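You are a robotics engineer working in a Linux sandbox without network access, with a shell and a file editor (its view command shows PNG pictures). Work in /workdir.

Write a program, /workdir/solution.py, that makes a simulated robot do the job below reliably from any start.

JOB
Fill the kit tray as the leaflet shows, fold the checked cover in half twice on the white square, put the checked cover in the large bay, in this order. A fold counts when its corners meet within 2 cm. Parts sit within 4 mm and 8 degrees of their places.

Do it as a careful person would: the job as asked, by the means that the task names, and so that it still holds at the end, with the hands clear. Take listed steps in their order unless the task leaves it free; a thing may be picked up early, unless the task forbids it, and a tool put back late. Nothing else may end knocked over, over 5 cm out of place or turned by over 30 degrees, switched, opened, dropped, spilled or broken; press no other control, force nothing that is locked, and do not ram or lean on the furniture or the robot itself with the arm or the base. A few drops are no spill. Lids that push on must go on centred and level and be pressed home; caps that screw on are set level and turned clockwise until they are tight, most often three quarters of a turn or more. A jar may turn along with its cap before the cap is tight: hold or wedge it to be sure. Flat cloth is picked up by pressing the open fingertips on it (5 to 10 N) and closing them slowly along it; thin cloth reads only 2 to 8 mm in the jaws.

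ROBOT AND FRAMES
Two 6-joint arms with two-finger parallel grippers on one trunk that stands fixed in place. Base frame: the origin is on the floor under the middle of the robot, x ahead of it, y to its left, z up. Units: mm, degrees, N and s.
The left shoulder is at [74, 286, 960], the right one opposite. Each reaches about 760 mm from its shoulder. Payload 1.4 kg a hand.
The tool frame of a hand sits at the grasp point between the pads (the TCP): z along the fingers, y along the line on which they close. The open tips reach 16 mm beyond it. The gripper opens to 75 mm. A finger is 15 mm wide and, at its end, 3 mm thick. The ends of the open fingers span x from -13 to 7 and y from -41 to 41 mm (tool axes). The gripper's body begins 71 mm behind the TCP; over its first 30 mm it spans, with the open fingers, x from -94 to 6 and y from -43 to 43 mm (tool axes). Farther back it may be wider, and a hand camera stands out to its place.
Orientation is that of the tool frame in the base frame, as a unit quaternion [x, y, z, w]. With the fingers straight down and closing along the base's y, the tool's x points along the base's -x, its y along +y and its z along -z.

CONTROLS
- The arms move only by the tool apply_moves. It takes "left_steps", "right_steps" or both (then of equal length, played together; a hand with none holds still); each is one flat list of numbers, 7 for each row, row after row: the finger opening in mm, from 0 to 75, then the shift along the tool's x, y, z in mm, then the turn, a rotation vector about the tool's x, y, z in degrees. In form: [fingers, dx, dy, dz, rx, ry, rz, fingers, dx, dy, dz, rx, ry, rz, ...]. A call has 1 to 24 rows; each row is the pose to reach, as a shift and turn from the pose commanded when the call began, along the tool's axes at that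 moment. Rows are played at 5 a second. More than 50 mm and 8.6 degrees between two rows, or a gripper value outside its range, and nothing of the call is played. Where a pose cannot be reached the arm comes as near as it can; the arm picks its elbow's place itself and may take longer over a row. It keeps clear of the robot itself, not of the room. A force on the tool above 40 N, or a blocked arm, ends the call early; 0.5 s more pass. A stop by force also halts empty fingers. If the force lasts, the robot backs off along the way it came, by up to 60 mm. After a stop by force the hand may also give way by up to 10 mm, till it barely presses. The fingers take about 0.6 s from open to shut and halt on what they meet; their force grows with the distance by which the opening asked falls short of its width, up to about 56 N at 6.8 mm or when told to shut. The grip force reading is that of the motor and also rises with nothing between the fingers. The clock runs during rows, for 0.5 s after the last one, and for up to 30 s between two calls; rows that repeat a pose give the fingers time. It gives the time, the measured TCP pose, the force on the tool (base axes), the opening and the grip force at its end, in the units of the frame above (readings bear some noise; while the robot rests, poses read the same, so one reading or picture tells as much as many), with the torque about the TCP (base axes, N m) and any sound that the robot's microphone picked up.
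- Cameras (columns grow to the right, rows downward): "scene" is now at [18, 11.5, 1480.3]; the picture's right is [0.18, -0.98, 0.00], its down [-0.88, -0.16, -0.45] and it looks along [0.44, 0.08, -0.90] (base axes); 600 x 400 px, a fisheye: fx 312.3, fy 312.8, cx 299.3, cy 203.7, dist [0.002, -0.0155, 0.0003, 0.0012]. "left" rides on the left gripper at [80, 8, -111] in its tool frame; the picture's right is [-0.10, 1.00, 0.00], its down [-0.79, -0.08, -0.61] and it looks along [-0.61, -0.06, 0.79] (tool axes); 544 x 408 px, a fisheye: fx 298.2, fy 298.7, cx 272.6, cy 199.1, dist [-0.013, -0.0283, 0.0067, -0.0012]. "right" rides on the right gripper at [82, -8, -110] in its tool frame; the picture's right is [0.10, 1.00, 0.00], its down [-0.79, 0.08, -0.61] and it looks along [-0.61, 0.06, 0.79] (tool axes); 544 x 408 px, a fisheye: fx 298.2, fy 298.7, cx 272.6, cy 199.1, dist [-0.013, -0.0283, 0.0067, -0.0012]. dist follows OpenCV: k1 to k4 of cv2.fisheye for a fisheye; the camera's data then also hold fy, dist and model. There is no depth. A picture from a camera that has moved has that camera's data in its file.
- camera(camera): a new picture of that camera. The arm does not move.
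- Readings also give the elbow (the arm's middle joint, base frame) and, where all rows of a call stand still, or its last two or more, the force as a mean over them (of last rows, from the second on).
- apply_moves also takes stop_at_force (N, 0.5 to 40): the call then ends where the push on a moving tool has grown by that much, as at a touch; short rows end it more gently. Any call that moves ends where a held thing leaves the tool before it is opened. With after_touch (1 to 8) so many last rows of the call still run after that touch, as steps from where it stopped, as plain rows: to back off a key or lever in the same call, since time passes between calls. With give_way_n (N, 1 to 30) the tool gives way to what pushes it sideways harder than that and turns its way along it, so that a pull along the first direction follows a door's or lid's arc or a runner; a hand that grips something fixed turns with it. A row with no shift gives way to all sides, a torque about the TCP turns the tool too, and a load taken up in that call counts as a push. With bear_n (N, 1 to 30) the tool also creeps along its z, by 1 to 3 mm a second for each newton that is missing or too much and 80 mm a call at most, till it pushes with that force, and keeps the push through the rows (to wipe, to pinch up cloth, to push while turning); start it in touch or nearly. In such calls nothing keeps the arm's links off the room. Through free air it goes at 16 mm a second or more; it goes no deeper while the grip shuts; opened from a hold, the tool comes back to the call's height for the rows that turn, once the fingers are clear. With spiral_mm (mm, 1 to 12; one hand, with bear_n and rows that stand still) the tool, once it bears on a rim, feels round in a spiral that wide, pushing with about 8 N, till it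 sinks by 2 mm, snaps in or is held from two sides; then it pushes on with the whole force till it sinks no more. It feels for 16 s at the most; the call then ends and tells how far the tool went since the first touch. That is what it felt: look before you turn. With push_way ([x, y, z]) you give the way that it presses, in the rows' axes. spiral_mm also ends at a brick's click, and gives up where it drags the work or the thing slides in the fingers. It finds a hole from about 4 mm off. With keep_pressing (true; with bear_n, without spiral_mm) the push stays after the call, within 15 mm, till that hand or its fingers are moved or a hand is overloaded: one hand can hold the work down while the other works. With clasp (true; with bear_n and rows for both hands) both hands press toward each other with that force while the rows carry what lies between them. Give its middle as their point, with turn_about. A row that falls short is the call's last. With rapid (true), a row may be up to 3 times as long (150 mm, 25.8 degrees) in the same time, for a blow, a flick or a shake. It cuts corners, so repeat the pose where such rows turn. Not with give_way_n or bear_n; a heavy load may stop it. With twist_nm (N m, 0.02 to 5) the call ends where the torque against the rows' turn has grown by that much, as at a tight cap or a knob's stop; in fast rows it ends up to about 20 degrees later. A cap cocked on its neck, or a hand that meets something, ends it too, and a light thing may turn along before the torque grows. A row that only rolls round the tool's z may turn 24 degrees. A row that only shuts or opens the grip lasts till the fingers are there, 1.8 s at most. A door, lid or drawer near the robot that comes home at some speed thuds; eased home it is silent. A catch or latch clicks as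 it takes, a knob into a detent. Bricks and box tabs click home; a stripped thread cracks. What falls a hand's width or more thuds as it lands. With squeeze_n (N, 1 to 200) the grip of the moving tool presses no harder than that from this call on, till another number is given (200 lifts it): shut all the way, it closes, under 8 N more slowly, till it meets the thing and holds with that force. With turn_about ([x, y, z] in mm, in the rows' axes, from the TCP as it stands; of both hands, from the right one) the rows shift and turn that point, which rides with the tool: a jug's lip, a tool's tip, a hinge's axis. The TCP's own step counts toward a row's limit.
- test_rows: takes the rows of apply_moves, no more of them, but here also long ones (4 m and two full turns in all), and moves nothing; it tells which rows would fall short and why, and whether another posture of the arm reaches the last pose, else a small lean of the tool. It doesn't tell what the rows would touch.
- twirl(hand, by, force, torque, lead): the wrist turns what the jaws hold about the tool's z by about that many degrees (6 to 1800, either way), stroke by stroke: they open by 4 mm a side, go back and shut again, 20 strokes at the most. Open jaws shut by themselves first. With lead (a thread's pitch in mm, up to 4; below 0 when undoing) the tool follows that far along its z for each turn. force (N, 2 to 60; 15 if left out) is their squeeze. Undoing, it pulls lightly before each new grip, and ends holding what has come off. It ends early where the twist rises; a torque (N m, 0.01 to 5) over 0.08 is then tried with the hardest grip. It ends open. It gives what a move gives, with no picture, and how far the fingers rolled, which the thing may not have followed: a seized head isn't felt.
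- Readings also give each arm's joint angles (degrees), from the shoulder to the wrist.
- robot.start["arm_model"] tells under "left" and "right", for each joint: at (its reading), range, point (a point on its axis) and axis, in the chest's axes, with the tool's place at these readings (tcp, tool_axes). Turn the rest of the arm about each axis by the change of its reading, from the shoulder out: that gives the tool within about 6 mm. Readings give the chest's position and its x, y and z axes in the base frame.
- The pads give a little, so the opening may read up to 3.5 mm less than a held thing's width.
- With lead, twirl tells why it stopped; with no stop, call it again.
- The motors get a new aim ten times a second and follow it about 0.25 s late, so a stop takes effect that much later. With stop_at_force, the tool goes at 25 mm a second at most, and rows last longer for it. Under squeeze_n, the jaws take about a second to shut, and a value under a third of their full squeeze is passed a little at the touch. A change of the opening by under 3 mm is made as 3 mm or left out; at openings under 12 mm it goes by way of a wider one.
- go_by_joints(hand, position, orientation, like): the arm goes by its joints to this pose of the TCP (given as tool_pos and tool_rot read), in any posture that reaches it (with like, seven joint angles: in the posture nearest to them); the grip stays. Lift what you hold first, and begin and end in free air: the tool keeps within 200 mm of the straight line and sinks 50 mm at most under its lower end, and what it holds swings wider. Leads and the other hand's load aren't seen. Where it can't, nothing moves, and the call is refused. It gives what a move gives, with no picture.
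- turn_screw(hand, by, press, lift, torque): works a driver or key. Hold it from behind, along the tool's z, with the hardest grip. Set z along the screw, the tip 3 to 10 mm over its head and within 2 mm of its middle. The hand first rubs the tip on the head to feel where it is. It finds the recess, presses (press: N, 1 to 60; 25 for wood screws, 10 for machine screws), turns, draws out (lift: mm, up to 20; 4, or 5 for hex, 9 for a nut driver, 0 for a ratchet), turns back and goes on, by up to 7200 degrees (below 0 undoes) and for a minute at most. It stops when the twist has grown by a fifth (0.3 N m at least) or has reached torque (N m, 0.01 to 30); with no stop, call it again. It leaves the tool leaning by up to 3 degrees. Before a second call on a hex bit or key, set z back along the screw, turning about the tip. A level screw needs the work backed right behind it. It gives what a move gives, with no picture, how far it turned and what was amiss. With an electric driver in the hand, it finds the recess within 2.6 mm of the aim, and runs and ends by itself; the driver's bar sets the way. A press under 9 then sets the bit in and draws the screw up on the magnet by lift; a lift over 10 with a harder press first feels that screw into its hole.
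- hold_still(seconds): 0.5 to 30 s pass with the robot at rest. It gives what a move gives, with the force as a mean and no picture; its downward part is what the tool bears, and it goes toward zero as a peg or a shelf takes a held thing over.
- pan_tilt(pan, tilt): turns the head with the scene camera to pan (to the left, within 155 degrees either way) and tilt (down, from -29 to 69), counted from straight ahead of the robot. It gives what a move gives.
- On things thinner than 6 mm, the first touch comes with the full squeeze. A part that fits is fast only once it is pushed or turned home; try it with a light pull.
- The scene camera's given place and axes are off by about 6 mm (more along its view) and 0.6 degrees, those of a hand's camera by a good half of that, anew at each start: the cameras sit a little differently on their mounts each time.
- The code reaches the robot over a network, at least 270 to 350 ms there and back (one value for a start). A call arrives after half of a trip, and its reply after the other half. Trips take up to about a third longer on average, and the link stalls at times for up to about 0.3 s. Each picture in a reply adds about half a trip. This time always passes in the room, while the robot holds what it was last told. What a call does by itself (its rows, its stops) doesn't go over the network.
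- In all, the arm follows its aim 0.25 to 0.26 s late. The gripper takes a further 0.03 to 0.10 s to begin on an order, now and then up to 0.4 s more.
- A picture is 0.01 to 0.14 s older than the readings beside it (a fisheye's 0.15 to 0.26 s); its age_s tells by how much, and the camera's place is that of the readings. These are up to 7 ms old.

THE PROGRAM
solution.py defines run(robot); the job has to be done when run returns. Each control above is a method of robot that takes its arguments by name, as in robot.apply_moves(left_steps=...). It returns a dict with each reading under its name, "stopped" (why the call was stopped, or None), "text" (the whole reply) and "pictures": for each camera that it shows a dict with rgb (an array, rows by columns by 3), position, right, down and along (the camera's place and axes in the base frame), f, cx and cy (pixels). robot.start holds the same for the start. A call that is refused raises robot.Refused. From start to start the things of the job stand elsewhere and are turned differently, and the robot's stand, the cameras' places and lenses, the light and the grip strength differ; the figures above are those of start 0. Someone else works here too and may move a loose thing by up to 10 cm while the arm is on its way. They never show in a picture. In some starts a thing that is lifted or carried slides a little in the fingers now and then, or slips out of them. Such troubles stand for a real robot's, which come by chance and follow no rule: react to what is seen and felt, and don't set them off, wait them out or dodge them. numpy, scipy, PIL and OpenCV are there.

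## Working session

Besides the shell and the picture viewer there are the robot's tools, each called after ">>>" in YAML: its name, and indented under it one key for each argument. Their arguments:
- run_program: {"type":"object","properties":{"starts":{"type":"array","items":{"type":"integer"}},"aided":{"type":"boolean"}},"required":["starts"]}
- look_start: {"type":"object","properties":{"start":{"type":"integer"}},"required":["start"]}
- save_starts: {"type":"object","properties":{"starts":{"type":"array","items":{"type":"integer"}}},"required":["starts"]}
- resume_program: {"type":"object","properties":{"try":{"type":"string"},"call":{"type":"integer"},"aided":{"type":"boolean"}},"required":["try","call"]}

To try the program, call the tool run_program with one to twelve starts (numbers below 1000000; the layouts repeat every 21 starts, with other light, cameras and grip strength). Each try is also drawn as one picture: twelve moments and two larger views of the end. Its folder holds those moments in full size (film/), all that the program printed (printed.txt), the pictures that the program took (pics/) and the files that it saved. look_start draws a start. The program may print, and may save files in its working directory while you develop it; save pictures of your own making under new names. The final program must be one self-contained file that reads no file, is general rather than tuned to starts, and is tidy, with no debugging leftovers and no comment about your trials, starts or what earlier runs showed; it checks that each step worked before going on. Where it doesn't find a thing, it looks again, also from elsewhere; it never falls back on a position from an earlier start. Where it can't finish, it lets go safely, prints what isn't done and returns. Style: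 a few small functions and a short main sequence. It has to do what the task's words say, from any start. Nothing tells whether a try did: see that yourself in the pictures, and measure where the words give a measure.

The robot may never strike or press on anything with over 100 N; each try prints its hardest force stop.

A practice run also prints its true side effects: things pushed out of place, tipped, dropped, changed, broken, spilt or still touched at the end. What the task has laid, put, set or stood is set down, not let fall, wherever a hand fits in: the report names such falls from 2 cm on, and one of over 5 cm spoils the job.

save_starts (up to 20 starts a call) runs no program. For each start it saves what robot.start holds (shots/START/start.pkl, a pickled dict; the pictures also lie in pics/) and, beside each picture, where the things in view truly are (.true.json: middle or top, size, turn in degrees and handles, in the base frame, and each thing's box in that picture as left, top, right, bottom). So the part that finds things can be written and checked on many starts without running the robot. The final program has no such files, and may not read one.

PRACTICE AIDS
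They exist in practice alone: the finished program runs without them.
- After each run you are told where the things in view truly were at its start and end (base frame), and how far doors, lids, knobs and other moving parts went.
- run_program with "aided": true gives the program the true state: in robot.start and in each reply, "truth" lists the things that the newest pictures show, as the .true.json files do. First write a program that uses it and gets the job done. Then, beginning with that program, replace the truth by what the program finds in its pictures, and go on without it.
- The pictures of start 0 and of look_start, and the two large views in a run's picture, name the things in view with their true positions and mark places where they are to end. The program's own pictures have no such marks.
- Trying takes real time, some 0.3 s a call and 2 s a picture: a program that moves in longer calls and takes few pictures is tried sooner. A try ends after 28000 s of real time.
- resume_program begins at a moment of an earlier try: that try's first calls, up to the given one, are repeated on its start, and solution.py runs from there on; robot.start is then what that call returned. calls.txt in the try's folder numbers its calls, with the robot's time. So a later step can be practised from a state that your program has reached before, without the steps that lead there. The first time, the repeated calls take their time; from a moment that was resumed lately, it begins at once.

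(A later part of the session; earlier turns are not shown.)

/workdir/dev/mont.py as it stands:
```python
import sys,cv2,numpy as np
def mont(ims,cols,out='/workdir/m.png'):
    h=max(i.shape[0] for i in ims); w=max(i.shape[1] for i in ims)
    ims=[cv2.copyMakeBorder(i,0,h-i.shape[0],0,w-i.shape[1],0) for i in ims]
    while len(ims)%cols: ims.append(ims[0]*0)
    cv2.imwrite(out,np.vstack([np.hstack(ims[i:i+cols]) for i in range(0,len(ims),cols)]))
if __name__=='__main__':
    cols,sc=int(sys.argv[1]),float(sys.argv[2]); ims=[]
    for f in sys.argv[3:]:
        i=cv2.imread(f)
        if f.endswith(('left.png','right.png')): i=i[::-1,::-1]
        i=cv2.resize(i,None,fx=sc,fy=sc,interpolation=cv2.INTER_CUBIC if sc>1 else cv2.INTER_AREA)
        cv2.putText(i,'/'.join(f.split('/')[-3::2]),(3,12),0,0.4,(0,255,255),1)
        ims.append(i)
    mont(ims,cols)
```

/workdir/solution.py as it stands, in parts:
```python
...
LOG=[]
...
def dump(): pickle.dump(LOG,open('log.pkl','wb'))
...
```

View /workdir/m.png

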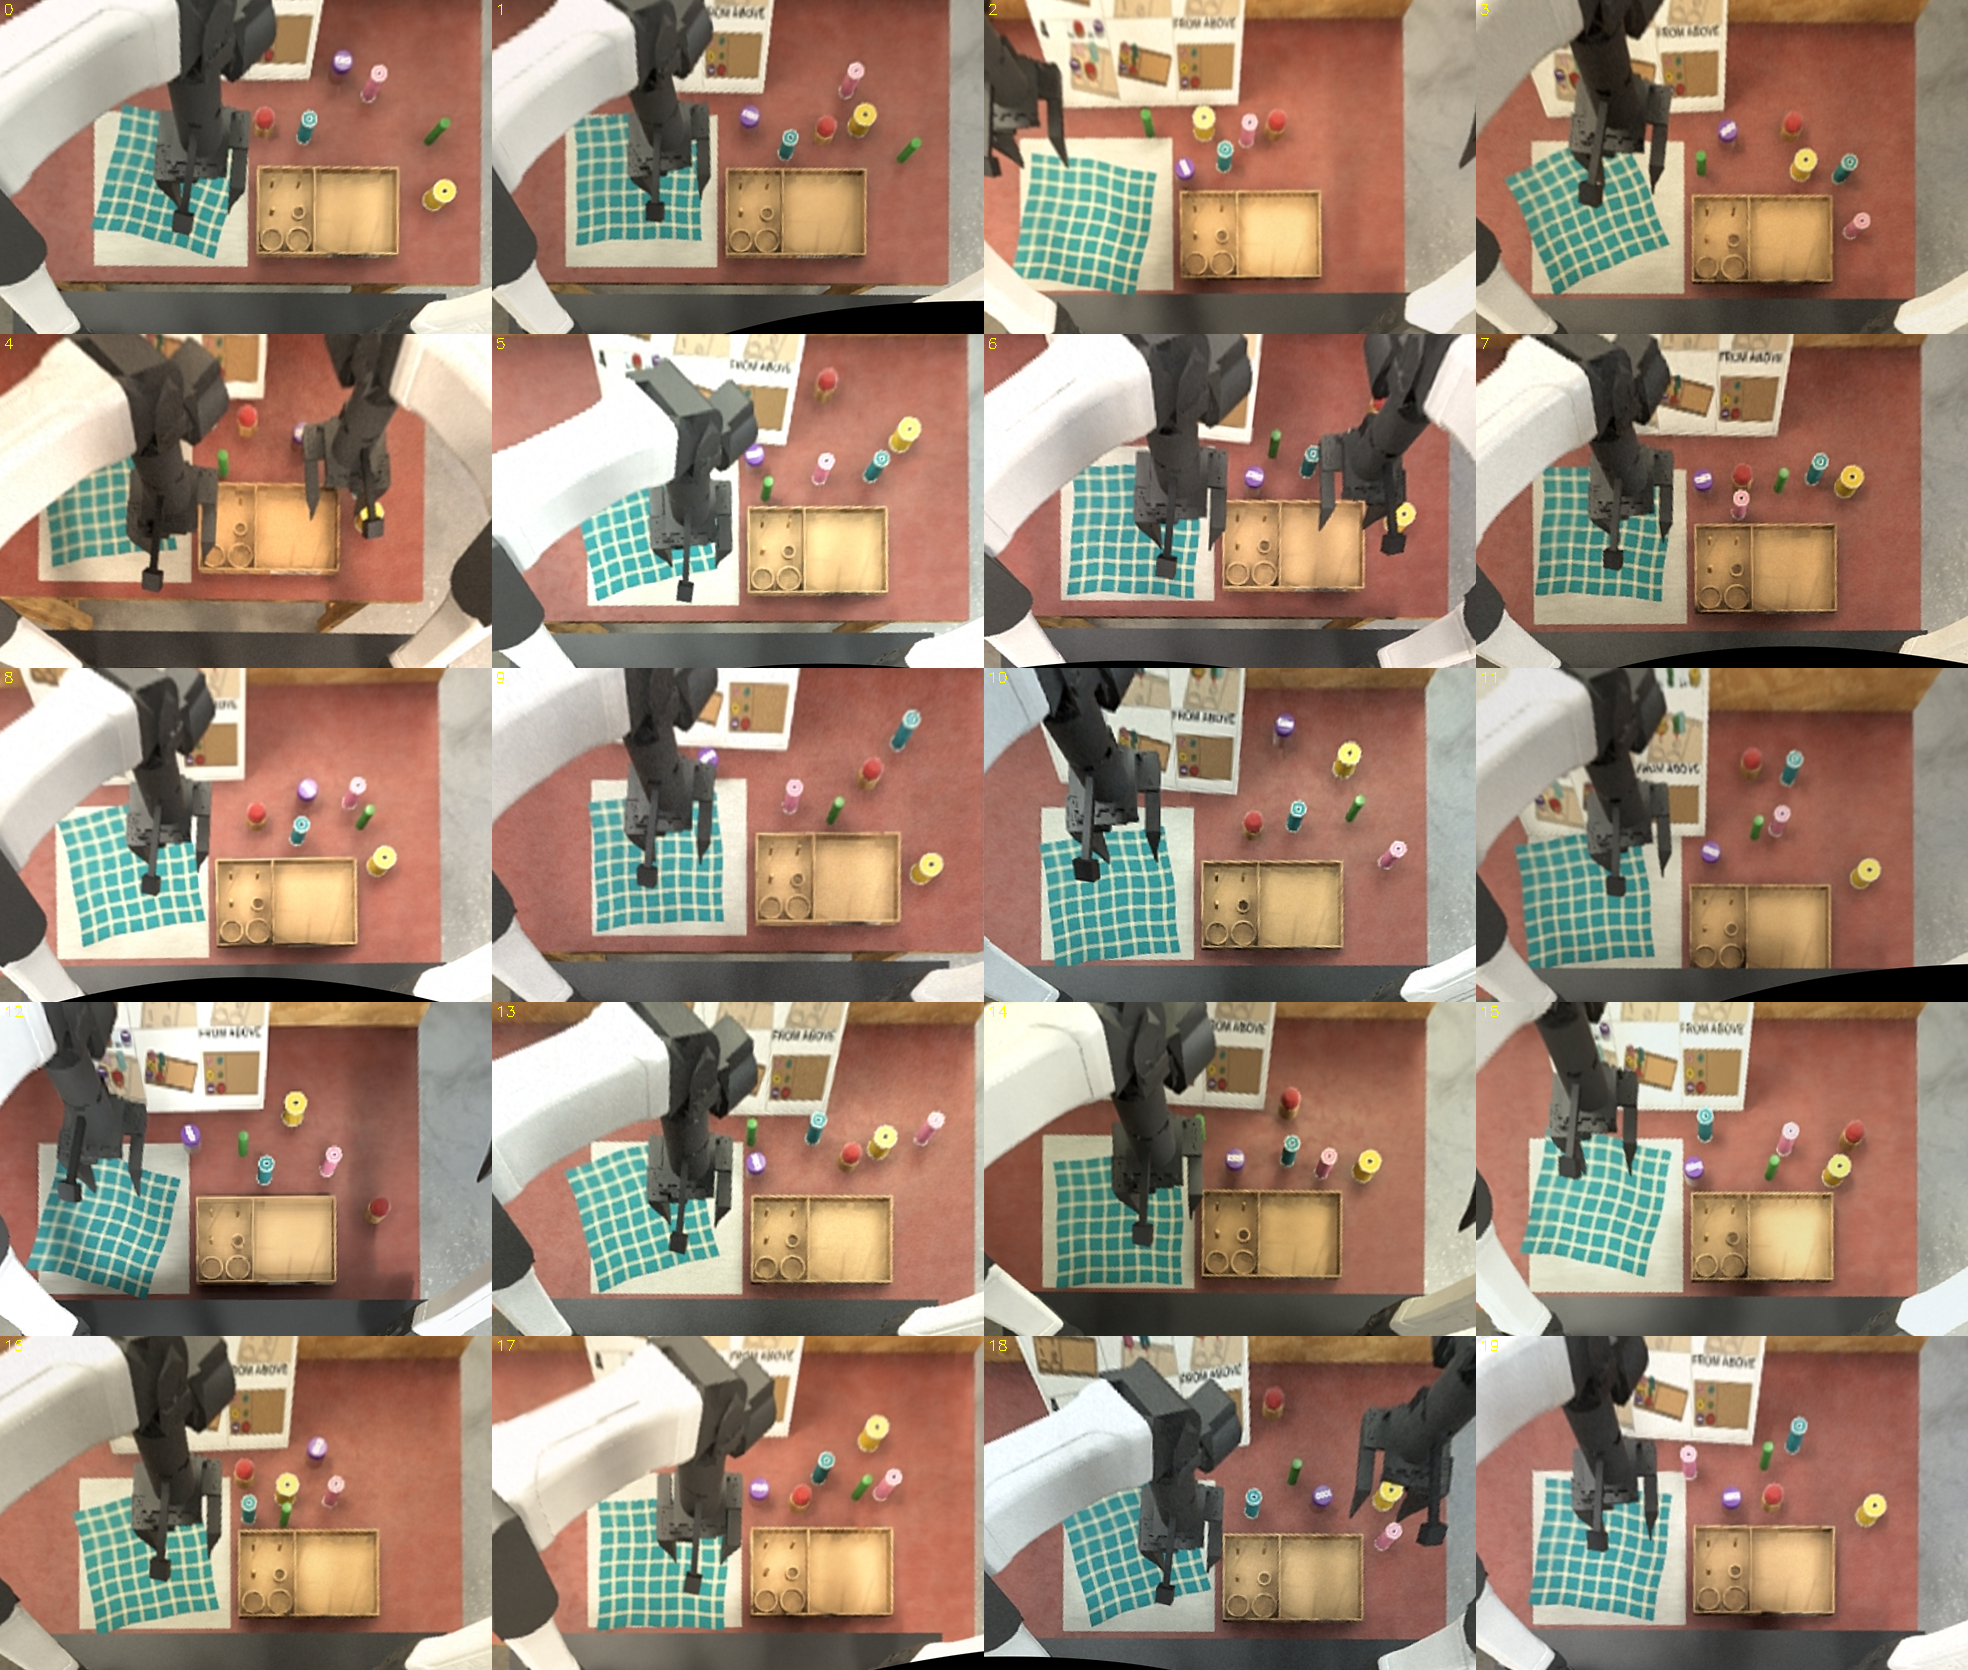

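```bash
mkdir -p /workdir/src && cd /workdir && cat > src/a_geometry.py <<'E'
"""Fill the kit tray, fold the checked cover twice and lay it in the large bay."""
import cv2
import numpy as np
from scipy import ndimage
from scipy.optimize import least_squares
from scipy.spatial.transform import Rotation

TABLE = 740.0
UP = np.array([0.0, 0.0, 1.0])


class Trouble(Exception):
    """A step did not work out."""


# ---------------------------------------------------------------- geometry

def turn(vector):
    return Rotation.from_rotvec(vector, degrees=True).as_matrix()


def turn_of(matrix):
    return Rotation.from_matrix(matrix).as_rotvec(degrees=True)


def about(axis, degrees):
    c, s = np.cos(np.radians(degrees)), np.sin(np.radians(degrees))
    i, j = (axis + 1) % 3, (axis + 2) % 3
    m = np.eye(3)
    m[i, i], m[i, j], m[j, i], m[j, j] = c, -s, s, c
    return m


def norm(v):
    return np.linalg.norm(v, axis=-1)


def unit(v):
    return v / (norm(v)[..., None] + 1e-12)


def heading(v):
    return np.degrees(np.arctan2(v[1], v[0]))


def wrap(degrees):
    return (degrees + 180) % 360 - 180


def at(xy, height=0.0):
    """The point that lies so high over the table at xy."""
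    return np.array([xy[0], xy[1], TABLE + height])


DOWN = np.diag([-1.0, 1.0, -1.0])


def facing(yaw, tilt=0.0):
    """Fingers down, jaws level, the hand's camera looking toward yaw and the tips leaning that way by tilt."""
    return about(2, yaw) @ about(1, -tilt) @ DOWN


# ---------------------------------------------------------------- kinematics

SHOULDER = {'left': np.array([60.0, 300.0, 960.0]), 'right': np.array([60.0, -300.0, 960.0])}
WRIST = np.array([44.0, 0.0, 166.3])
UPPER_ARM, FOREARM = 264.0, np.array([245.0, 0.0, 60.0])
LOWEST = np.array([-115.0, -60.0, 20.0, -85.0, -85.0, -114.0])
HIGHEST = np.array([115.0, 114.0, 165.0, 85.0, 85.0, 114.0])


def links(q):
    """Elbow, wrist and TCP from the shoulder, and the tool's axes, at the joint angles q."""
    r = about(2, q[0])
    p = r @ [20.0, 0, 0]
    r = r @ about(1, q[1])
    elbow = p + r[:, 2] * UPPER_ARM
    r = r @ about(1, q[2] - 90)
    wrist = elbow + r @ FOREARM
    r = r @ about(1, q[3] - 90)
    p = wrist - 74 * r[:, 2]
    r = r @ about(0, q[4]) @ about(2, q[5]) @ DOWN
    return elbow, wrist, p + r @ WRIST, r


def solve(p, r):
    """The joint angles that put the TCP at p from the shoulder; a straight arm where it is too far."""
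    w = p - r @ WRIST
    yaw = heading(w)
    m = about(2, -yaw) @ r @ DOWN
    pitch, side, roll = np.degrees([np.arctan2(m[0, 2], m[2, 2]), -np.arcsin(np.clip(m[1, 2], -1, 1)),
                                    np.arctan2(m[1, 0], m[1, 1])])
    w = about(2, -yaw) @ w - [20, 0, 0] + 74 * about(1, pitch)[:, 2]
    fore = norm(FOREARM)
    bend = np.arccos(np.clip((w @ w - UPPER_ARM ** 2 - fore ** 2) / (2 * UPPER_ARM * fore), -1, 1))
    lift = np.degrees(np.arctan2(w[0], w[2]) - np.arctan2(fore * np.sin(bend), UPPER_ARM + fore * np.cos(bend)))
    elbow = np.degrees(bend + np.arctan2(FOREARM[2], FOREARM[0]))
    return np.array([yaw, lift, elbow, pitch + 180 - lift - elbow, side, roll])
E
cat > src/c_arm.py <<'E'


# ---------------------------------------------------------------- the arms

class Arm:
    """One arm. q holds its motors' angles; poses in and out are true ones, by the calibration in errors."""

    def __init__(self, robot, side):
        self.robot, self.side, self.base = robot, side, SHOULDER[side]
        self.errors = np.zeros(13)
        self.lag = np.zeros((2, 6))
        self.opening = 75.0
        self.read(robot.start)
        self.sent = links(self.q)[2:]

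    def read(self, reply):
        self.reply = reply
        self.q = solve(np.array(reply[self.side + '_tool_pos']) - self.base,
                       Rotation.from_quat(reply[self.side + '_tool_rot']).as_matrix())
        self.width = reply[self.side + '_width']
        self.force = np.array(reply[self.side + '_wrist_force'])

    def pose(self, q=None):
        q = self.q if q is None else q
        p, r = links(q)[2:]
        return p + self.base, r

    def angles(self, p, r):
        return solve(p - self.base, r)

    def line(self, p, r, step=40.0):
        p0, r0 = self.pose()
        spin = turn_of(r0.T @ r)
        n = int(max(1, np.ceil(norm(p - p0) / step), np.ceil(norm(spin) / 6)))
        return [(p0 + (p - p0) * k / n, r0 @ turn(spin * k / n)) for k in range(1, n + 1)]

    def friction(self, q, way):
        """How far ahead of q each joint has to be aimed to move that way."""
        reach = norm(links(q)[2][:2])
        half = np.array([0.4, 0.42 + 0.00225 * reach, 0.87, 0.82, 0.82, 0.79])
        learnt = np.where(way > 0, self.lag[0], np.where(way < 0, self.lag[1], self.lag.mean(0)))
        return way * half - [0, 0.15, 0.25, 0, 0, 0] + learnt

    def aims(self, path):
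        """The joint angles to command so that the joints, which stick, follow the path."""
        held, ways = self.q, []
        for q in path:
            ways.append(np.sign(q - held) * (abs(q - held) > 0.12))
            held = np.where(ways[-1] != 0, q, held)
        for order in (1, -1):
            last = np.zeros(6)
            for way in ways[::order]:
                last = way[:] = np.where(way != 0, way, last)
        self.way = ways[-1]
        return [q + self.friction(q, way) for q, way in zip(path, ways)]

    def follow(self, path, opening=None, rest=1, learn=True, **options):
        aims = self.aims(path)
        play({self: aims + aims[-1:] * rest}, {self: opening}, **options)
        if learn:
            miss = np.clip(path[-1] - self.q, -0.8, 0.8)
            self.lag[0] += 0.4 * miss * (self.way > 0)
            self.lag[1] += 0.4 * miss * (self.way < 0)

    def move(self, p, r, step=40.0, **options):
        self.follow([self.angles(*pose) for pose in self.line(p, r, step)], **options)

    def jump(self, p, r):
        p, r = links(self.angles(p, r))[2:]
        self.read(self.robot.go_by_joints(hand=self.side, position=(p + self.base).tolist(),
                                          orientation=Rotation.from_matrix(r).as_quat().tolist()))
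        self.sent = p, r


def play(aims, openings, **options):
    """Send the arms' aims, of equal count, as rows; steps that are too long for a row are divided."""
    arms = list(aims)
    rows = {arm: [] for arm in arms}
    last = {arm: arm.sent for arm in arms}
    for k in range(len(aims[arms[0]])):
        goal = {arm: links(aims[arm][k])[2:] for arm in arms}
        spin = {arm: turn_of(last[arm][1].T @ goal[arm][1]) for arm in arms}
        n = int(max(max(norm(goal[arm][0] - last[arm][0]) / 49, norm(spin[arm]) / 8.4) for arm in arms)) + 1
        for arm in arms:
            opening = openings.get(arm)
            if opening is not None:
                arm.opening = float(opening[min(k, len(opening) - 1)] if np.ndim(opening) else opening)
            p, r = last[arm]
            rows[arm] += [(p + (goal[arm][0] - p) * i / n, r @ turn(spin[arm] * i / n), arm.opening)
                          for i in range(1, n + 1)]
        last = goal
    for first in range(0, len(rows[arms[0]]), 24):
        steps = {}
        for arm in arms:
            p0, r0 = arm.sent
            chunk = rows[arm][first:first + 24]
            steps[arm.side + '_steps'] = [float(x) for p, r, opening in chunk
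                                          for x in (opening, *(p - p0) @ r0, *turn_of(r0.T @ r))]
            arm.sent = chunk[-1][:2]
        reply = arms[0].robot.apply_moves(**steps, **options)
        for arm in arms:
            arm.read(reply)
        if reply['stopped']:
            break
    return reply
E
cat src/a_geometry.py src/c_arm.py > solution.py; cat >> solution.py <<'E'
import pickle
np.set_printoptions(precision=1,suppress=True,linewidth=200)
def run(robot):
    L,R=Arm(robot,'left'),Arm(robot,'right'); LOG=[]
    rng=np.random.default_rng(int(abs(robot.start['left_tool_pos'][0])*10))
    def park(A):
        s=1 if A.side=='left' else -1
        A.move(np.array([230,s*600,1000.]),facing(s*50))
    for A in (L,R): A.jump(*A.pose()); park(A)
    robot.pan_tilt(pan=0,tilt=60); robot.hold_still(seconds=1)
    r=robot.camera(camera='scene'); LOG.append(dict(side='scene',pic=r['pictures']['scene'],truth=r['truth']))
    tray=np.array([t for t in r['truth'] if t['name']=='kit tray'][0]['centre'])
    errs=[]
    for A in (R,L):
        for i in range(36):
            while True:
                yaw=rng.uniform(-120,120); tilt=rng.uniform(-25,30); rot=facing(yaw,tilt)@about(0,rng.uniform(-20,20))
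                look=tray+[rng.uniform(-60,60),rng.uniform(-40,140),0]
                d=rot@unit(np.array([-.45,0,.89])); cam=look-d*rng.uniform(190,420); p=cam-rot@[81,0,-110]
                q=A.angles(p,rot)
                if p[2]>870 and p[2]<1080 and 270<p[0]<tray[0]+(230 if p[1]<tray[1] else 120) and cam[0]>220 and cam[2]>900 and (q>LOWEST+3).all() and (q<HIGHEST-3).all() and q[2]>30: break
            p0,r0=A.pose(); q0=A.q
            n=int(abs(q-q0).max()/6)+1
            path=[q0+(q-q0)*k/n for k in range(1,n+1)]
            if min(links(x)[2][2] for x in path)+960<865: continue
            A.follow(path,rest=3,opening=[75,75,50,30][i%4]); e1=A.pose()[0]-p; way=A.way.copy()
            if i%2:
                A.move(p,rot,rest=2); e2=A.pose()[0]-p; A.move(p,rot,rest=2); errs.append([norm(e1),norm(e2),norm(A.pose()[0]-p)])
            if 'short' in A.reply['text'] or A.reply['stopped']: print(A.reply['text'][:200]); A.jump(*A.pose())
            r=robot.camera(camera=A.side)
            LOG.append(dict(side=A.side,pic=r['pictures'][A.side],truth=r['truth'],q=A.q,way=way,aim=solve(*A.sent),w=A.width,settled=i%2))
        A.move(np.array([300,A.base[1],1000.]),facing(0),opening=75); park(A); print(A.lag)
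    print(np.array(errs).T)
    pickle.dump(LOG,open('log.pkl','wb'))
E
```

```text
(no output)
```

>>> run_program:
  starts: [4,5,11,12]
  aided: true

```text
start 4: the program crashed; ended at 13 s after 7 calls; force stops 0; side effects: none; picture: runs/011_start4/film.png
truly, at the start (base frame, mm): thread spool middle [523.0, -292.0, 768.0], turned -153.0 degrees; thread spool middle [686.0, 64.0, 768.0], turned -165.0 degrees; braid reel middle [451.0, -308.0, 760.0], turned -159.0 degrees; needle tube middle [566.0, 32.0, 769.0], turned 108.0 degrees; button tin middle [634.0, -149.0, 760.0], turned -76.0 degrees; pincushion middle [674.0, -22.0, 763.0], turned -1.0 degrees; checked cover middle [513.0, 308.0, 741.0], its own corners [[335.0, 440.0, 741.0], [380.0, 141.0, 742.0], [681.0, 181.0, 741.0], [636.0, 480.0, 741.0]], 100% lying open; white square top [485.0, 290.0, 740.0], turned -90.0 degrees; large bay top [425.0, -140.0, 745.0], turned -90.0 degrees; kit tray middle [425.0, -75.0, 758.0], turned -90.0 degrees
truly, at the end (base frame, mm): thread spool middle [523.0, -292.0, 768.0], turned -153.0 degrees; thread spool middle [686.0, 64.0, 768.0], turned -165.0 degrees; braid reel middle [451.0, -308.0, 760.0], turned -159.0 degrees; needle tube middle [566.0, 32.0, 769.0], turned 108.0 degrees; button tin middle [634.0, -149.0, 760.0], turned -76.0 degrees; pincushion middle [674.0, -22.0, 763.0], turned -1.0 degrees; checked cover middle [513.0, 308.0, 741.0], its own corners [[335.0, 440.0, 741.0], [380.0, 141.0, 742.0], [681.0, 181.0, 741.0], [636.0, 480.0, 741.0]], 100% lying open; white square top [485.0, 290.0, 740.0], turned -90.0 degrees; large bay top [425.0, -140.0, 745.0], turned -90.0 degrees
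Traceback (most recent call last):
  File "solution.py", line 215, in run
    tray=np.array([t for t in r['truth'] if t['name']=='kit tray'][0]['centre'])
                  ~~~~~~~~~~~~~~~~~~~~~~~~~~~~~~~~~~~~~~~~~~~~~~~~^^^
IndexError: list index out of range

start 5: the program crashed; ended at 12 s after 7 calls; force stops 0; side effects: none; picture: runs/011_start5/film.png
truly, at the start (base frame, mm): thread spool middle [564.0, -360.0, 768.0], turned 134.0 degrees; thread spool middle [559.0, -236.0, 768.0], turned -39.0 degrees; braid reel middle [644.0, -432.0, 760.0], turned 81.0 degrees; needle tube middle [513.0, -106.0, 769.0], turned -49.0 degrees; button tin middle [588.0, -77.0, 760.0], turned 104.0 degrees; pincushion middle [765.0, -247.0, 763.0], turned 34.0 degrees; checked cover middle [454.0, 188.0, 741.0], its own corners [[263.0, 300.0, 741.0], [340.0, 8.0, 742.0], [635.0, 80.0, 741.0], [557.0, 372.0, 741.0]], 100% lying open; white square top [435.0, 140.0, 740.0], turned -90.0 degrees; large bay top [375.0, -290.0, 745.0], turned -90.0 degrees; kit tray middle [375.0, -225.0, 758.0], turned -90.0 degrees
truly, at the end (base frame, mm): thread spool middle [564.0, -360.0, 768.0], turned 134.0 degrees; thread spool middle [559.0, -236.0, 768.0], turned -39.0 degrees; braid reel middle [644.0, -432.0, 760.0], turned 81.0 degrees; needle tube middle [513.0, -106.0, 769.0], turned -49.0 degrees; button tin middle [588.0, -77.0, 760.0], turned 104.0 degrees; pincushion middle [765.0, -247.0, 763.0], turned 34.0 degrees; checked cover middle [454.0, 188.0, 741.0], its own corners [[263.0, 300.0, 741.0], [340.0, 8.0, 742.0], [635.0, 80.0, 741.0], [557.0, 372.0, 741.0]], 100% lying open; white square top [435.0, 140.0, 740.0], turned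 -90.0 degrees; large bay top [375.0, -290.0, 745.0], turned -90.0 degrees; fabric roll middle [380.0, 905.0, 775.0], turned -90.0 degrees; fabric roll middle [455.0, 905.0, 775.0], turned -90.0 degrees
Traceback (most recent call last):
  File "solution.py", line 215, in run
    tray=np.array([t for t in r['truth'] if t['name']=='kit tray'][0]['centre'])
                  ~~~~~~~~~~~~~~~~~~~~~~~~~~~~~~~~~~~~~~~~~~~~~~~~^^^
IndexError: list index out of range

start 11: the program crashed; ended at 13 s after 7 calls; force stops 0; side effects: none; picture: runs/011_start11/film.png
truly, at the start (base frame, mm): thread spool middle [639.0, -196.0, 768.0], turned -92.0 degrees; thread spool middle [519.0, -168.0, 768.0], turned -80.0 degrees; braid reel middle [403.0, -370.0, 760.0], turned -168.0 degrees; needle tube middle [503.0, -116.0, 769.0], turned -117.0 degrees; button tin middle [443.0, -10.0, 760.0], turned -112.0 degrees; pincushion middle [660.0, -106.0, 763.0], turned -57.0 degrees; checked cover middle [349.0, 286.0, 741.0], its own corners [[173.0, 421.0, 741.0], [214.0, 121.0, 742.0], [514.0, 158.0, 745.0], [475.0, 454.0, 741.0]], 100% lying open; white square top [335.0, 240.0, 740.0], turned -90.0 degrees; large bay top [275.0, -190.0, 745.0], turned -90.0 degrees; kit tray middle [275.0, -125.0, 758.0], turned -90.0 degrees; leaflet middle [597.0, 212.0, 873.0], turned -90.0 degrees
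truly, at the end (base frame, mm): thread spool middle [639.0, -196.0, 768.0], turned -92.0 degrees; thread spool middle [519.0, -168.0, 768.0], turned -80.0 degrees; braid reel middle [403.0, -370.0, 760.0], turned -168.0 degrees; needle tube middle [503.0, -116.0, 769.0], turned -117.0 degrees; button tin middle [443.0, -10.0, 760.0], turned -112.0 degrees; pincushion middle [660.0, -106.0, 763.0], turned -57.0 degrees; checked cover middle [349.0, 286.0, 741.0], its own corners [[173.0, 421.0, 741.0], [214.0, 121.0, 742.0], [514.0, 158.0, 745.0], [475.0, 454.0, 741.0]], 100% lying open; white square top [335.0, 240.0, 740.0], turned -90.0 degrees; large bay top [275.0, -190.0, 745.0], turned -90.0 degrees
Traceback (most recent call last):
  File "solution.py", line 215, in run
    tray=np.array([t for t in r['truth'] if t['name']=='kit tray'][0]['centre'])
                  ~~~~~~~~~~~~~~~~~~~~~~~~~~~~~~~~~~~~~~~~~~~~~~~~^^^
IndexError: list index out of range

start 12: the program crashed; ended at 12 s after 7 calls; force stops 0; side effects: none; picture: runs/011_start12/film.png
truly, at the start (base frame, mm): thread spool middle [482.0, -73.0, 768.0], turned -90.0 degrees; thread spool middle [503.0, -225.0, 768.0], turned 7.0 degrees; braid reel middle [632.0, -142.0, 760.0], turned -75.0 degrees; needle tube middle [544.0, -22.0, 769.0], turned -77.0 degrees; button tin middle [561.0, 100.0, 760.0], turned -158.0 degrees; pincushion middle [397.0, -339.0, 763.0], turned 174.0 degrees; checked cover middle [375.0, 312.0, 741.0], its own corners [[264.0, 503.0, 741.0], [188.0, 211.0, 742.0], [480.0, 128.0, 741.0], [556.0, 421.0, 741.0]], 100% lying open; white square top [385.0, 290.0, 740.0], turned -90.0 degrees; large bay top [325.0, -140.0, 745.0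], turned -90.0 degrees; kit tray middle [325.0, -75.0, 758.0], turned -90.0 degrees; leaflet middle [739.0, 141.0, 873.0], turned -89.0 degrees
truly, at the end (base frame, mm): thread spool middle [482.0, -73.0, 768.0], turned -90.0 degrees; thread spool middle [503.0, -225.0, 768.0], turned 7.0 degrees; braid reel middle [632.0, -142.0, 760.0], turned -75.0 degrees; needle tube middle [544.0, -22.0, 769.0], turned -77.0 degrees; button tin middle [561.0, 100.0, 760.0], turned -158.0 degrees; pincushion middle [397.0, -339.0, 763.0], turned 174.0 degrees; checked cover middle [375.0, 312.0, 741.0], its own corners [[264.0, 503.0, 741.0], [188.0, 211.0, 742.0], [480.0, 128.0, 741.0], [556.0, 421.0, 741.0]], 100% lying open; white square top [385.0, 290.0, 740.0], turned -90.0 degrees; large bay top [325.0, -140.0, 745.0], turned -90.0 degrees
Traceback (most recent call last):
  File "solution.py", line 215, in run
    tray=np.array([t for t in r['truth'] if t['name']=='kit tray'][0]['centre'])
                  ~~~~~~~~~~~~~~~~~~~~~~~~~~~~~~~~~~~~~~~~~~~~~~~~^^^
IndexError: list index out of range
```

```bash
cd /workdir && ls runs/011_start4/pics && python3 dev/mont.py 2 1.5 runs/011_start4/pics/00[1-9]_scene.png runs/011_start5/pics/00[1-9]_scene.png runs/011_start11/pics/00[1-9]_scene.png runs/011_start12/pics/00[1-9]_scene.png
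```

```text
000_left.json
000_left.png
000_right.json
000_right.png
000_scene.json
000_scene.png
009_scene.json
009_scene.png
```

View /workdir/m.png

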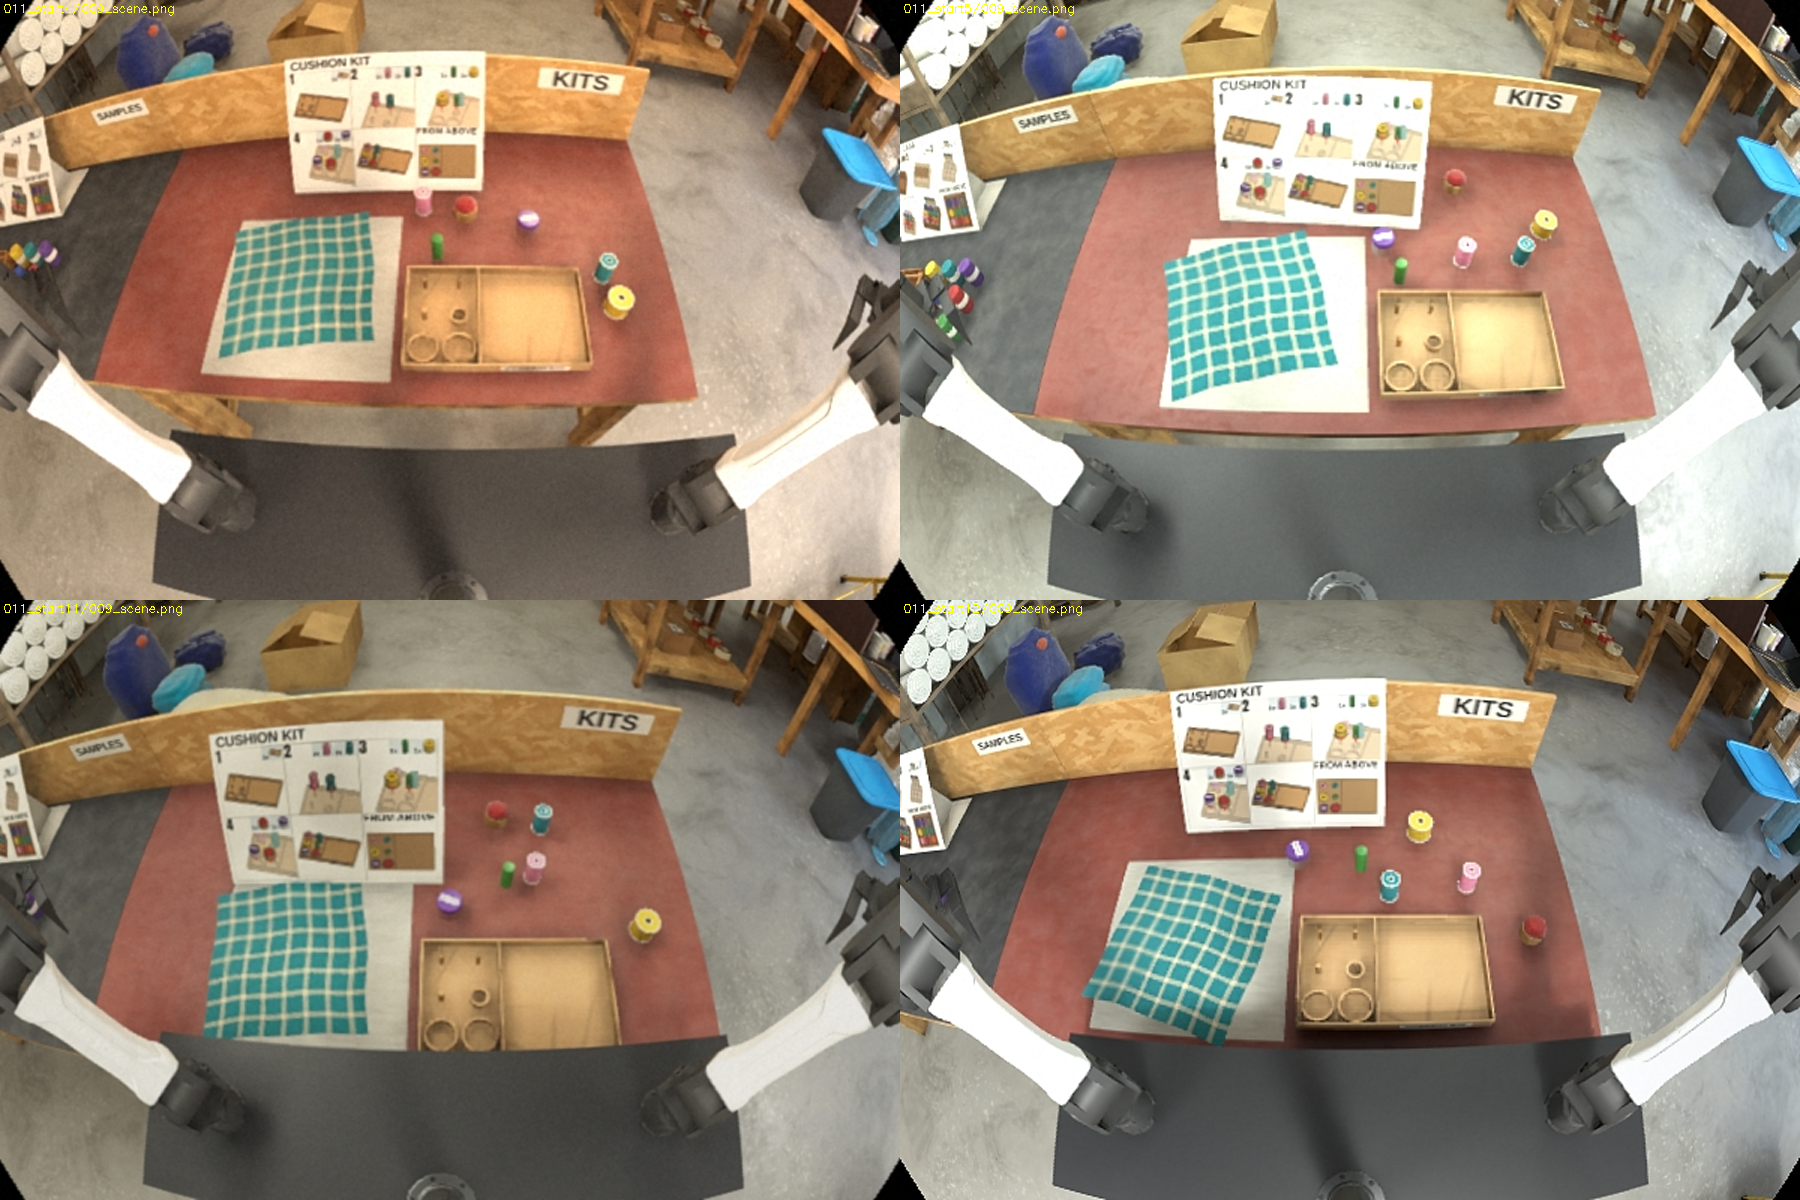

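```bash
cd /workdir && sed -i "s/if t\['name'\]=='kit tray'\]\[0\]\['centre'\])/if t['name']=='large bay'][0]['top'])+[0,65,13]/" solution.py && grep -n "large bay'" solution.py
```

```text
215:    tray=np.array([t for t in r['truth'] if t['name']=='large bay'][0]['top'])+[0,65,13]
```

>>> run_program:
  starts: [4,5,12]
  aided: true

```text
start 4: the program ran to its end; ended at 471 s after 237 calls; force stops 0; side effects: none; picture: runs/012_start4/film.png
truly, at the start (base frame, mm): thread spool middle [523.0, -292.0, 768.0], turned -153.0 degrees; thread spool middle [686.0, 64.0, 768.0], turned -165.0 degrees; braid reel middle [451.0, -308.0, 760.0], turned -159.0 degrees; needle tube middle [566.0, 32.0, 769.0], turned 108.0 degrees; button tin middle [634.0, -149.0, 760.0], turned -76.0 degrees; pincushion middle [674.0, -22.0, 763.0], turned -1.0 degrees; checked cover middle [513.0, 308.0, 741.0], its own corners [[335.0, 440.0, 741.0], [380.0, 141.0, 742.0], [681.0, 181.0, 741.0], [636.0, 480.0, 741.0]], 100% lying open; white square top [485.0, 290.0, 740.0], turned -90.0 degrees; large bay top [425.0, -140.0, 745.0], turned -90.0 degrees; kit tray middle [425.0, -75.0, 758.0], turned -90.0 degrees
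truly, at the end (base frame, mm): thread spool middle [523.0, -292.0, 768.0], turned -153.0 degrees; thread spool middle [686.0, 64.0, 768.0], turned -165.0 degrees; braid reel middle [451.0, -308.0, 760.0], turned -159.0 degrees; needle tube middle [566.0, 32.0, 769.0], turned 108.0 degrees; button tin middle [634.0, -149.0, 760.0], turned -76.0 degrees; pincushion middle [674.0, -22.0, 763.0], turned -1.0 degrees; checked cover middle [513.0, 308.0, 741.0], its own corners [[335.0, 440.0, 741.0], [380.0, 141.0, 742.0], [681.0, 181.0, 741.0], [636.0, 480.0, 741.0]], 100% lying open; white square top [485.0, 290.0, 740.0], turned -90.0 degrees; large bay top [425.0, -140.0, 745.0], turned -90.0 degrees
[[ 0.  -0.1 -0.1 -0.2 -0.1 -0.2]
 [ 0.2  0.  -0.   0.1 -0.2  0. ]]
[[ 0.  -0.   0.1  0.   0.  -0.1]
 [ 0.1  0.3 -0.  -0.1 -0.1 -0.1]]
[[2.2 1.1 2.  2.1 2.3 2.7 2.9 2.3 1.  0.9 1.1 3.  2.2 1.2 1.9 0.9 3.7 2.9 1.6 0.9 2.1 3.5 2.1 3.  2.  4.8 0.6 3.4 0.8 4.3 1.  2.6 1.1 1.3 1.  2.3]
 [1.4 0.8 1.  2.1 3.3 1.5 0.8 1.2 0.7 1.3 0.6 2.9 2.2 1.7 1.2 2.  2.5 1.4 0.7 1.5 0.9 3.4 2.6 3.  3.2 1.3 0.4 1.6 0.4 0.8 1.1 0.7 1.  0.6 1.9 1.6]
 [1.  0.5 0.9 2.2 1.  0.6 1.1 2.7 1.1 0.9 0.4 1.6 1.4 1.2 1.3 1.2 1.6 1.9 1.8 1.5 1.  0.8 1.7 2.2 1.3 1.1 0.3 1.7 0.4 0.9 1.1 0.8 0.2 0.5 1.7 1.5]]

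start 5: the program ran to its end; ended at 465 s after 242 calls; force stops 0; side effects: none; picture: runs/012_start5/film.png
truly, at the start (base frame, mm): thread spool middle [564.0, -360.0, 768.0], turned 134.0 degrees; thread spool middle [559.0, -236.0, 768.0], turned -39.0 degrees; braid reel middle [644.0, -432.0, 760.0], turned 81.0 degrees; needle tube middle [513.0, -106.0, 769.0], turned -49.0 degrees; button tin middle [588.0, -77.0, 760.0], turned 104.0 degrees; pincushion middle [765.0, -247.0, 763.0], turned 34.0 degrees; checked cover middle [454.0, 188.0, 741.0], its own corners [[263.0, 300.0, 741.0], [340.0, 8.0, 742.0], [635.0, 80.0, 741.0], [557.0, 372.0, 741.0]], 100% lying open; white square top [435.0, 140.0, 740.0], turned -90.0 degrees; large bay top [375.0, -290.0, 745.0], turned -90.0 degrees; kit tray middle [375.0, -225.0, 758.0], turned -90.0 degrees
truly, at the end (base frame, mm): thread spool middle [564.0, -360.0, 768.0], turned 134.0 degrees; thread spool middle [559.0, -236.0, 768.0], turned -39.0 degrees; braid reel middle [644.0, -432.0, 760.0], turned 81.0 degrees; needle tube middle [513.0, -106.0, 769.0], turned -49.0 degrees; button tin middle [588.0, -77.0, 760.0], turned 104.0 degrees; pincushion middle [765.0, -247.0, 763.0], turned 34.0 degrees; checked cover middle [454.0, 188.0, 741.0], its own corners [[263.0, 300.0, 741.0], [340.0, 8.0, 742.0], [635.0, 80.0, 741.0], [557.0, 372.0, 741.0]], 100% lying open; white square top [435.0, 140.0, 740.0], turned -90.0 degrees; large bay top [375.0, -290.0, 745.0], turned -90.0 degrees; fabric roll middle [380.0, 905.0, 775.0], turned -90.0 degrees; fabric roll middle [455.0, 905.0, 775.0], turned -90.0 degrees
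[[ 0.1  0.   0.4  0.   0.1  0.2]
 [ 0.2 -0.   0.1 -0.2 -0.2 -0. ]]
[[-0.  -0.2  0.3 -0.2 -0.2 -0.2]
 [ 0.2 -0.1  0.3 -0.3 -0.1  0. ]]
[[2.2 2.  6.1 1.4 2.5 0.8 1.6 1.3 2.1 1.1 1.9 2.8 2.3 1.7 5.  1.8 1.1 2.2 1.6 1.3 2.5 2.4 2.6 2.5 3.5 2.7 2.4 1.3 2.6 1.9 1.8 4.  2.6 1.4 1.6 1. ]
 [1.  2.7 2.  1.5 1.6 1.  1.4 1.4 2.2 1.8 3.  2.7 1.9 1.  1.  1.2 1.9 1.8 0.9 1.7 2.6 1.7 1.7 2.1 1.6 2.4 2.1 3.6 0.7 0.6 2.4 3.8 2.1 2.1 1.6 3.2]
 [1.5 2.6 3.3 1.8 0.9 0.1 0.4 0.5 1.9 0.5 2.9 0.7 0.9 1.5 0.6 1.1 0.9 1.1 1.  2.9 2.2 1.2 1.7 0.8 0.8 0.7 1.9 1.7 1.5 2.5 2.2 2.  3.3 1.2 0.8 2. ]]

start 12: the program ran to its end; ended at 526 s after 247 calls; force stops 0; side effects: none; picture: runs/012_start12/film.png
truly, at the start (base frame, mm): thread spool middle [482.0, -73.0, 768.0], turned -90.0 degrees; thread spool middle [503.0, -225.0, 768.0], turned 7.0 degrees; braid reel middle [632.0, -142.0, 760.0], turned -75.0 degrees; needle tube middle [544.0, -22.0, 769.0], turned -77.0 degrees; button tin middle [561.0, 100.0, 760.0], turned -158.0 degrees; pincushion middle [397.0, -339.0, 763.0], turned 174.0 degrees; checked cover middle [375.0, 312.0, 741.0], its own corners [[264.0, 503.0, 741.0], [188.0, 211.0, 742.0], [480.0, 128.0, 741.0], [556.0, 421.0, 741.0]], 100% lying open; white square top [385.0, 290.0, 740.0], turned -90.0 degrees; large bay top [325.0, -140.0, 745.0], turned -90.0 degrees; kit tray middle [325.0, -75.0, 758.0], turned -90.0 degrees; leaflet middle [739.0, 141.0, 873.0], turned -89.0 degrees
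truly, at the end (base frame, mm): thread spool middle [482.0, -73.0, 768.0], turned -90.0 degrees; thread spool middle [503.0, -225.0, 768.0], turned 7.0 degrees; braid reel middle [632.0, -142.0, 760.0], turned -75.0 degrees; needle tube middle [544.0, -22.0, 769.0], turned -77.0 degrees; button tin middle [561.0, 100.0, 760.0], turned -158.0 degrees; pincushion middle [397.0, -339.0, 763.0], turned 174.0 degrees; checked cover middle [375.0, 312.0, 741.0], its own corners [[264.0, 503.0, 741.0], [188.0, 211.0, 742.0], [480.0, 128.0, 741.0], [556.0, 421.0, 741.0]], 100% lying open; white square top [385.0, 290.0, 740.0], turned -90.0 degrees; large bay top [325.0, -140.0, 745.0], turned -90.0 degrees
[[-0.  -0.  -0.   0.1  0.1  0.1]
 [ 0.2  0.2 -0.1  0.1  0.1 -0.1]]
[[-0.3 -0.1  0.2 -0.2 -0.1 -0.1]
 [ 0.2 -0.   0.1  0.1  0.  -0.2]]
[[2.2 3.9 1.5 1.2 2.6 2.5 1.5 1.8 1.8 2.1 2.2 1.2 0.6 2.6 1.2 2.  4.7 1.2 2.4 1.4 1.2 1.5 1.5 2.7 1.1 1.9 1.7 1.3 0.8 1.8 0.8 1.7 0.7 1.5 2.4 2.3]
 [1.7 0.6 1.4 1.6 1.9 0.9 1.6 1.2 2.6 1.6 1.4 1.3 0.6 0.9 0.6 0.5 2.1 1.5 0.7 1.1 1.3 3.  2.8 1.6 0.9 4.6 2.  0.4 1.2 1.  1.  0.5 1.6 1.  1.  0.6]
 [1.1 1.4 0.8 1.8 1.8 0.6 0.7 1.6 1.8 1.8 1.2 1.5 1.2 1.2 0.5 0.6 2.  1.3 0.5 1.5 0.5 1.4 3.3 1.2 1.2 0.4 2.6 0.6 1.2 1.3 0.3 1.1 0.9 0.9 1.8 0.7]]
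```

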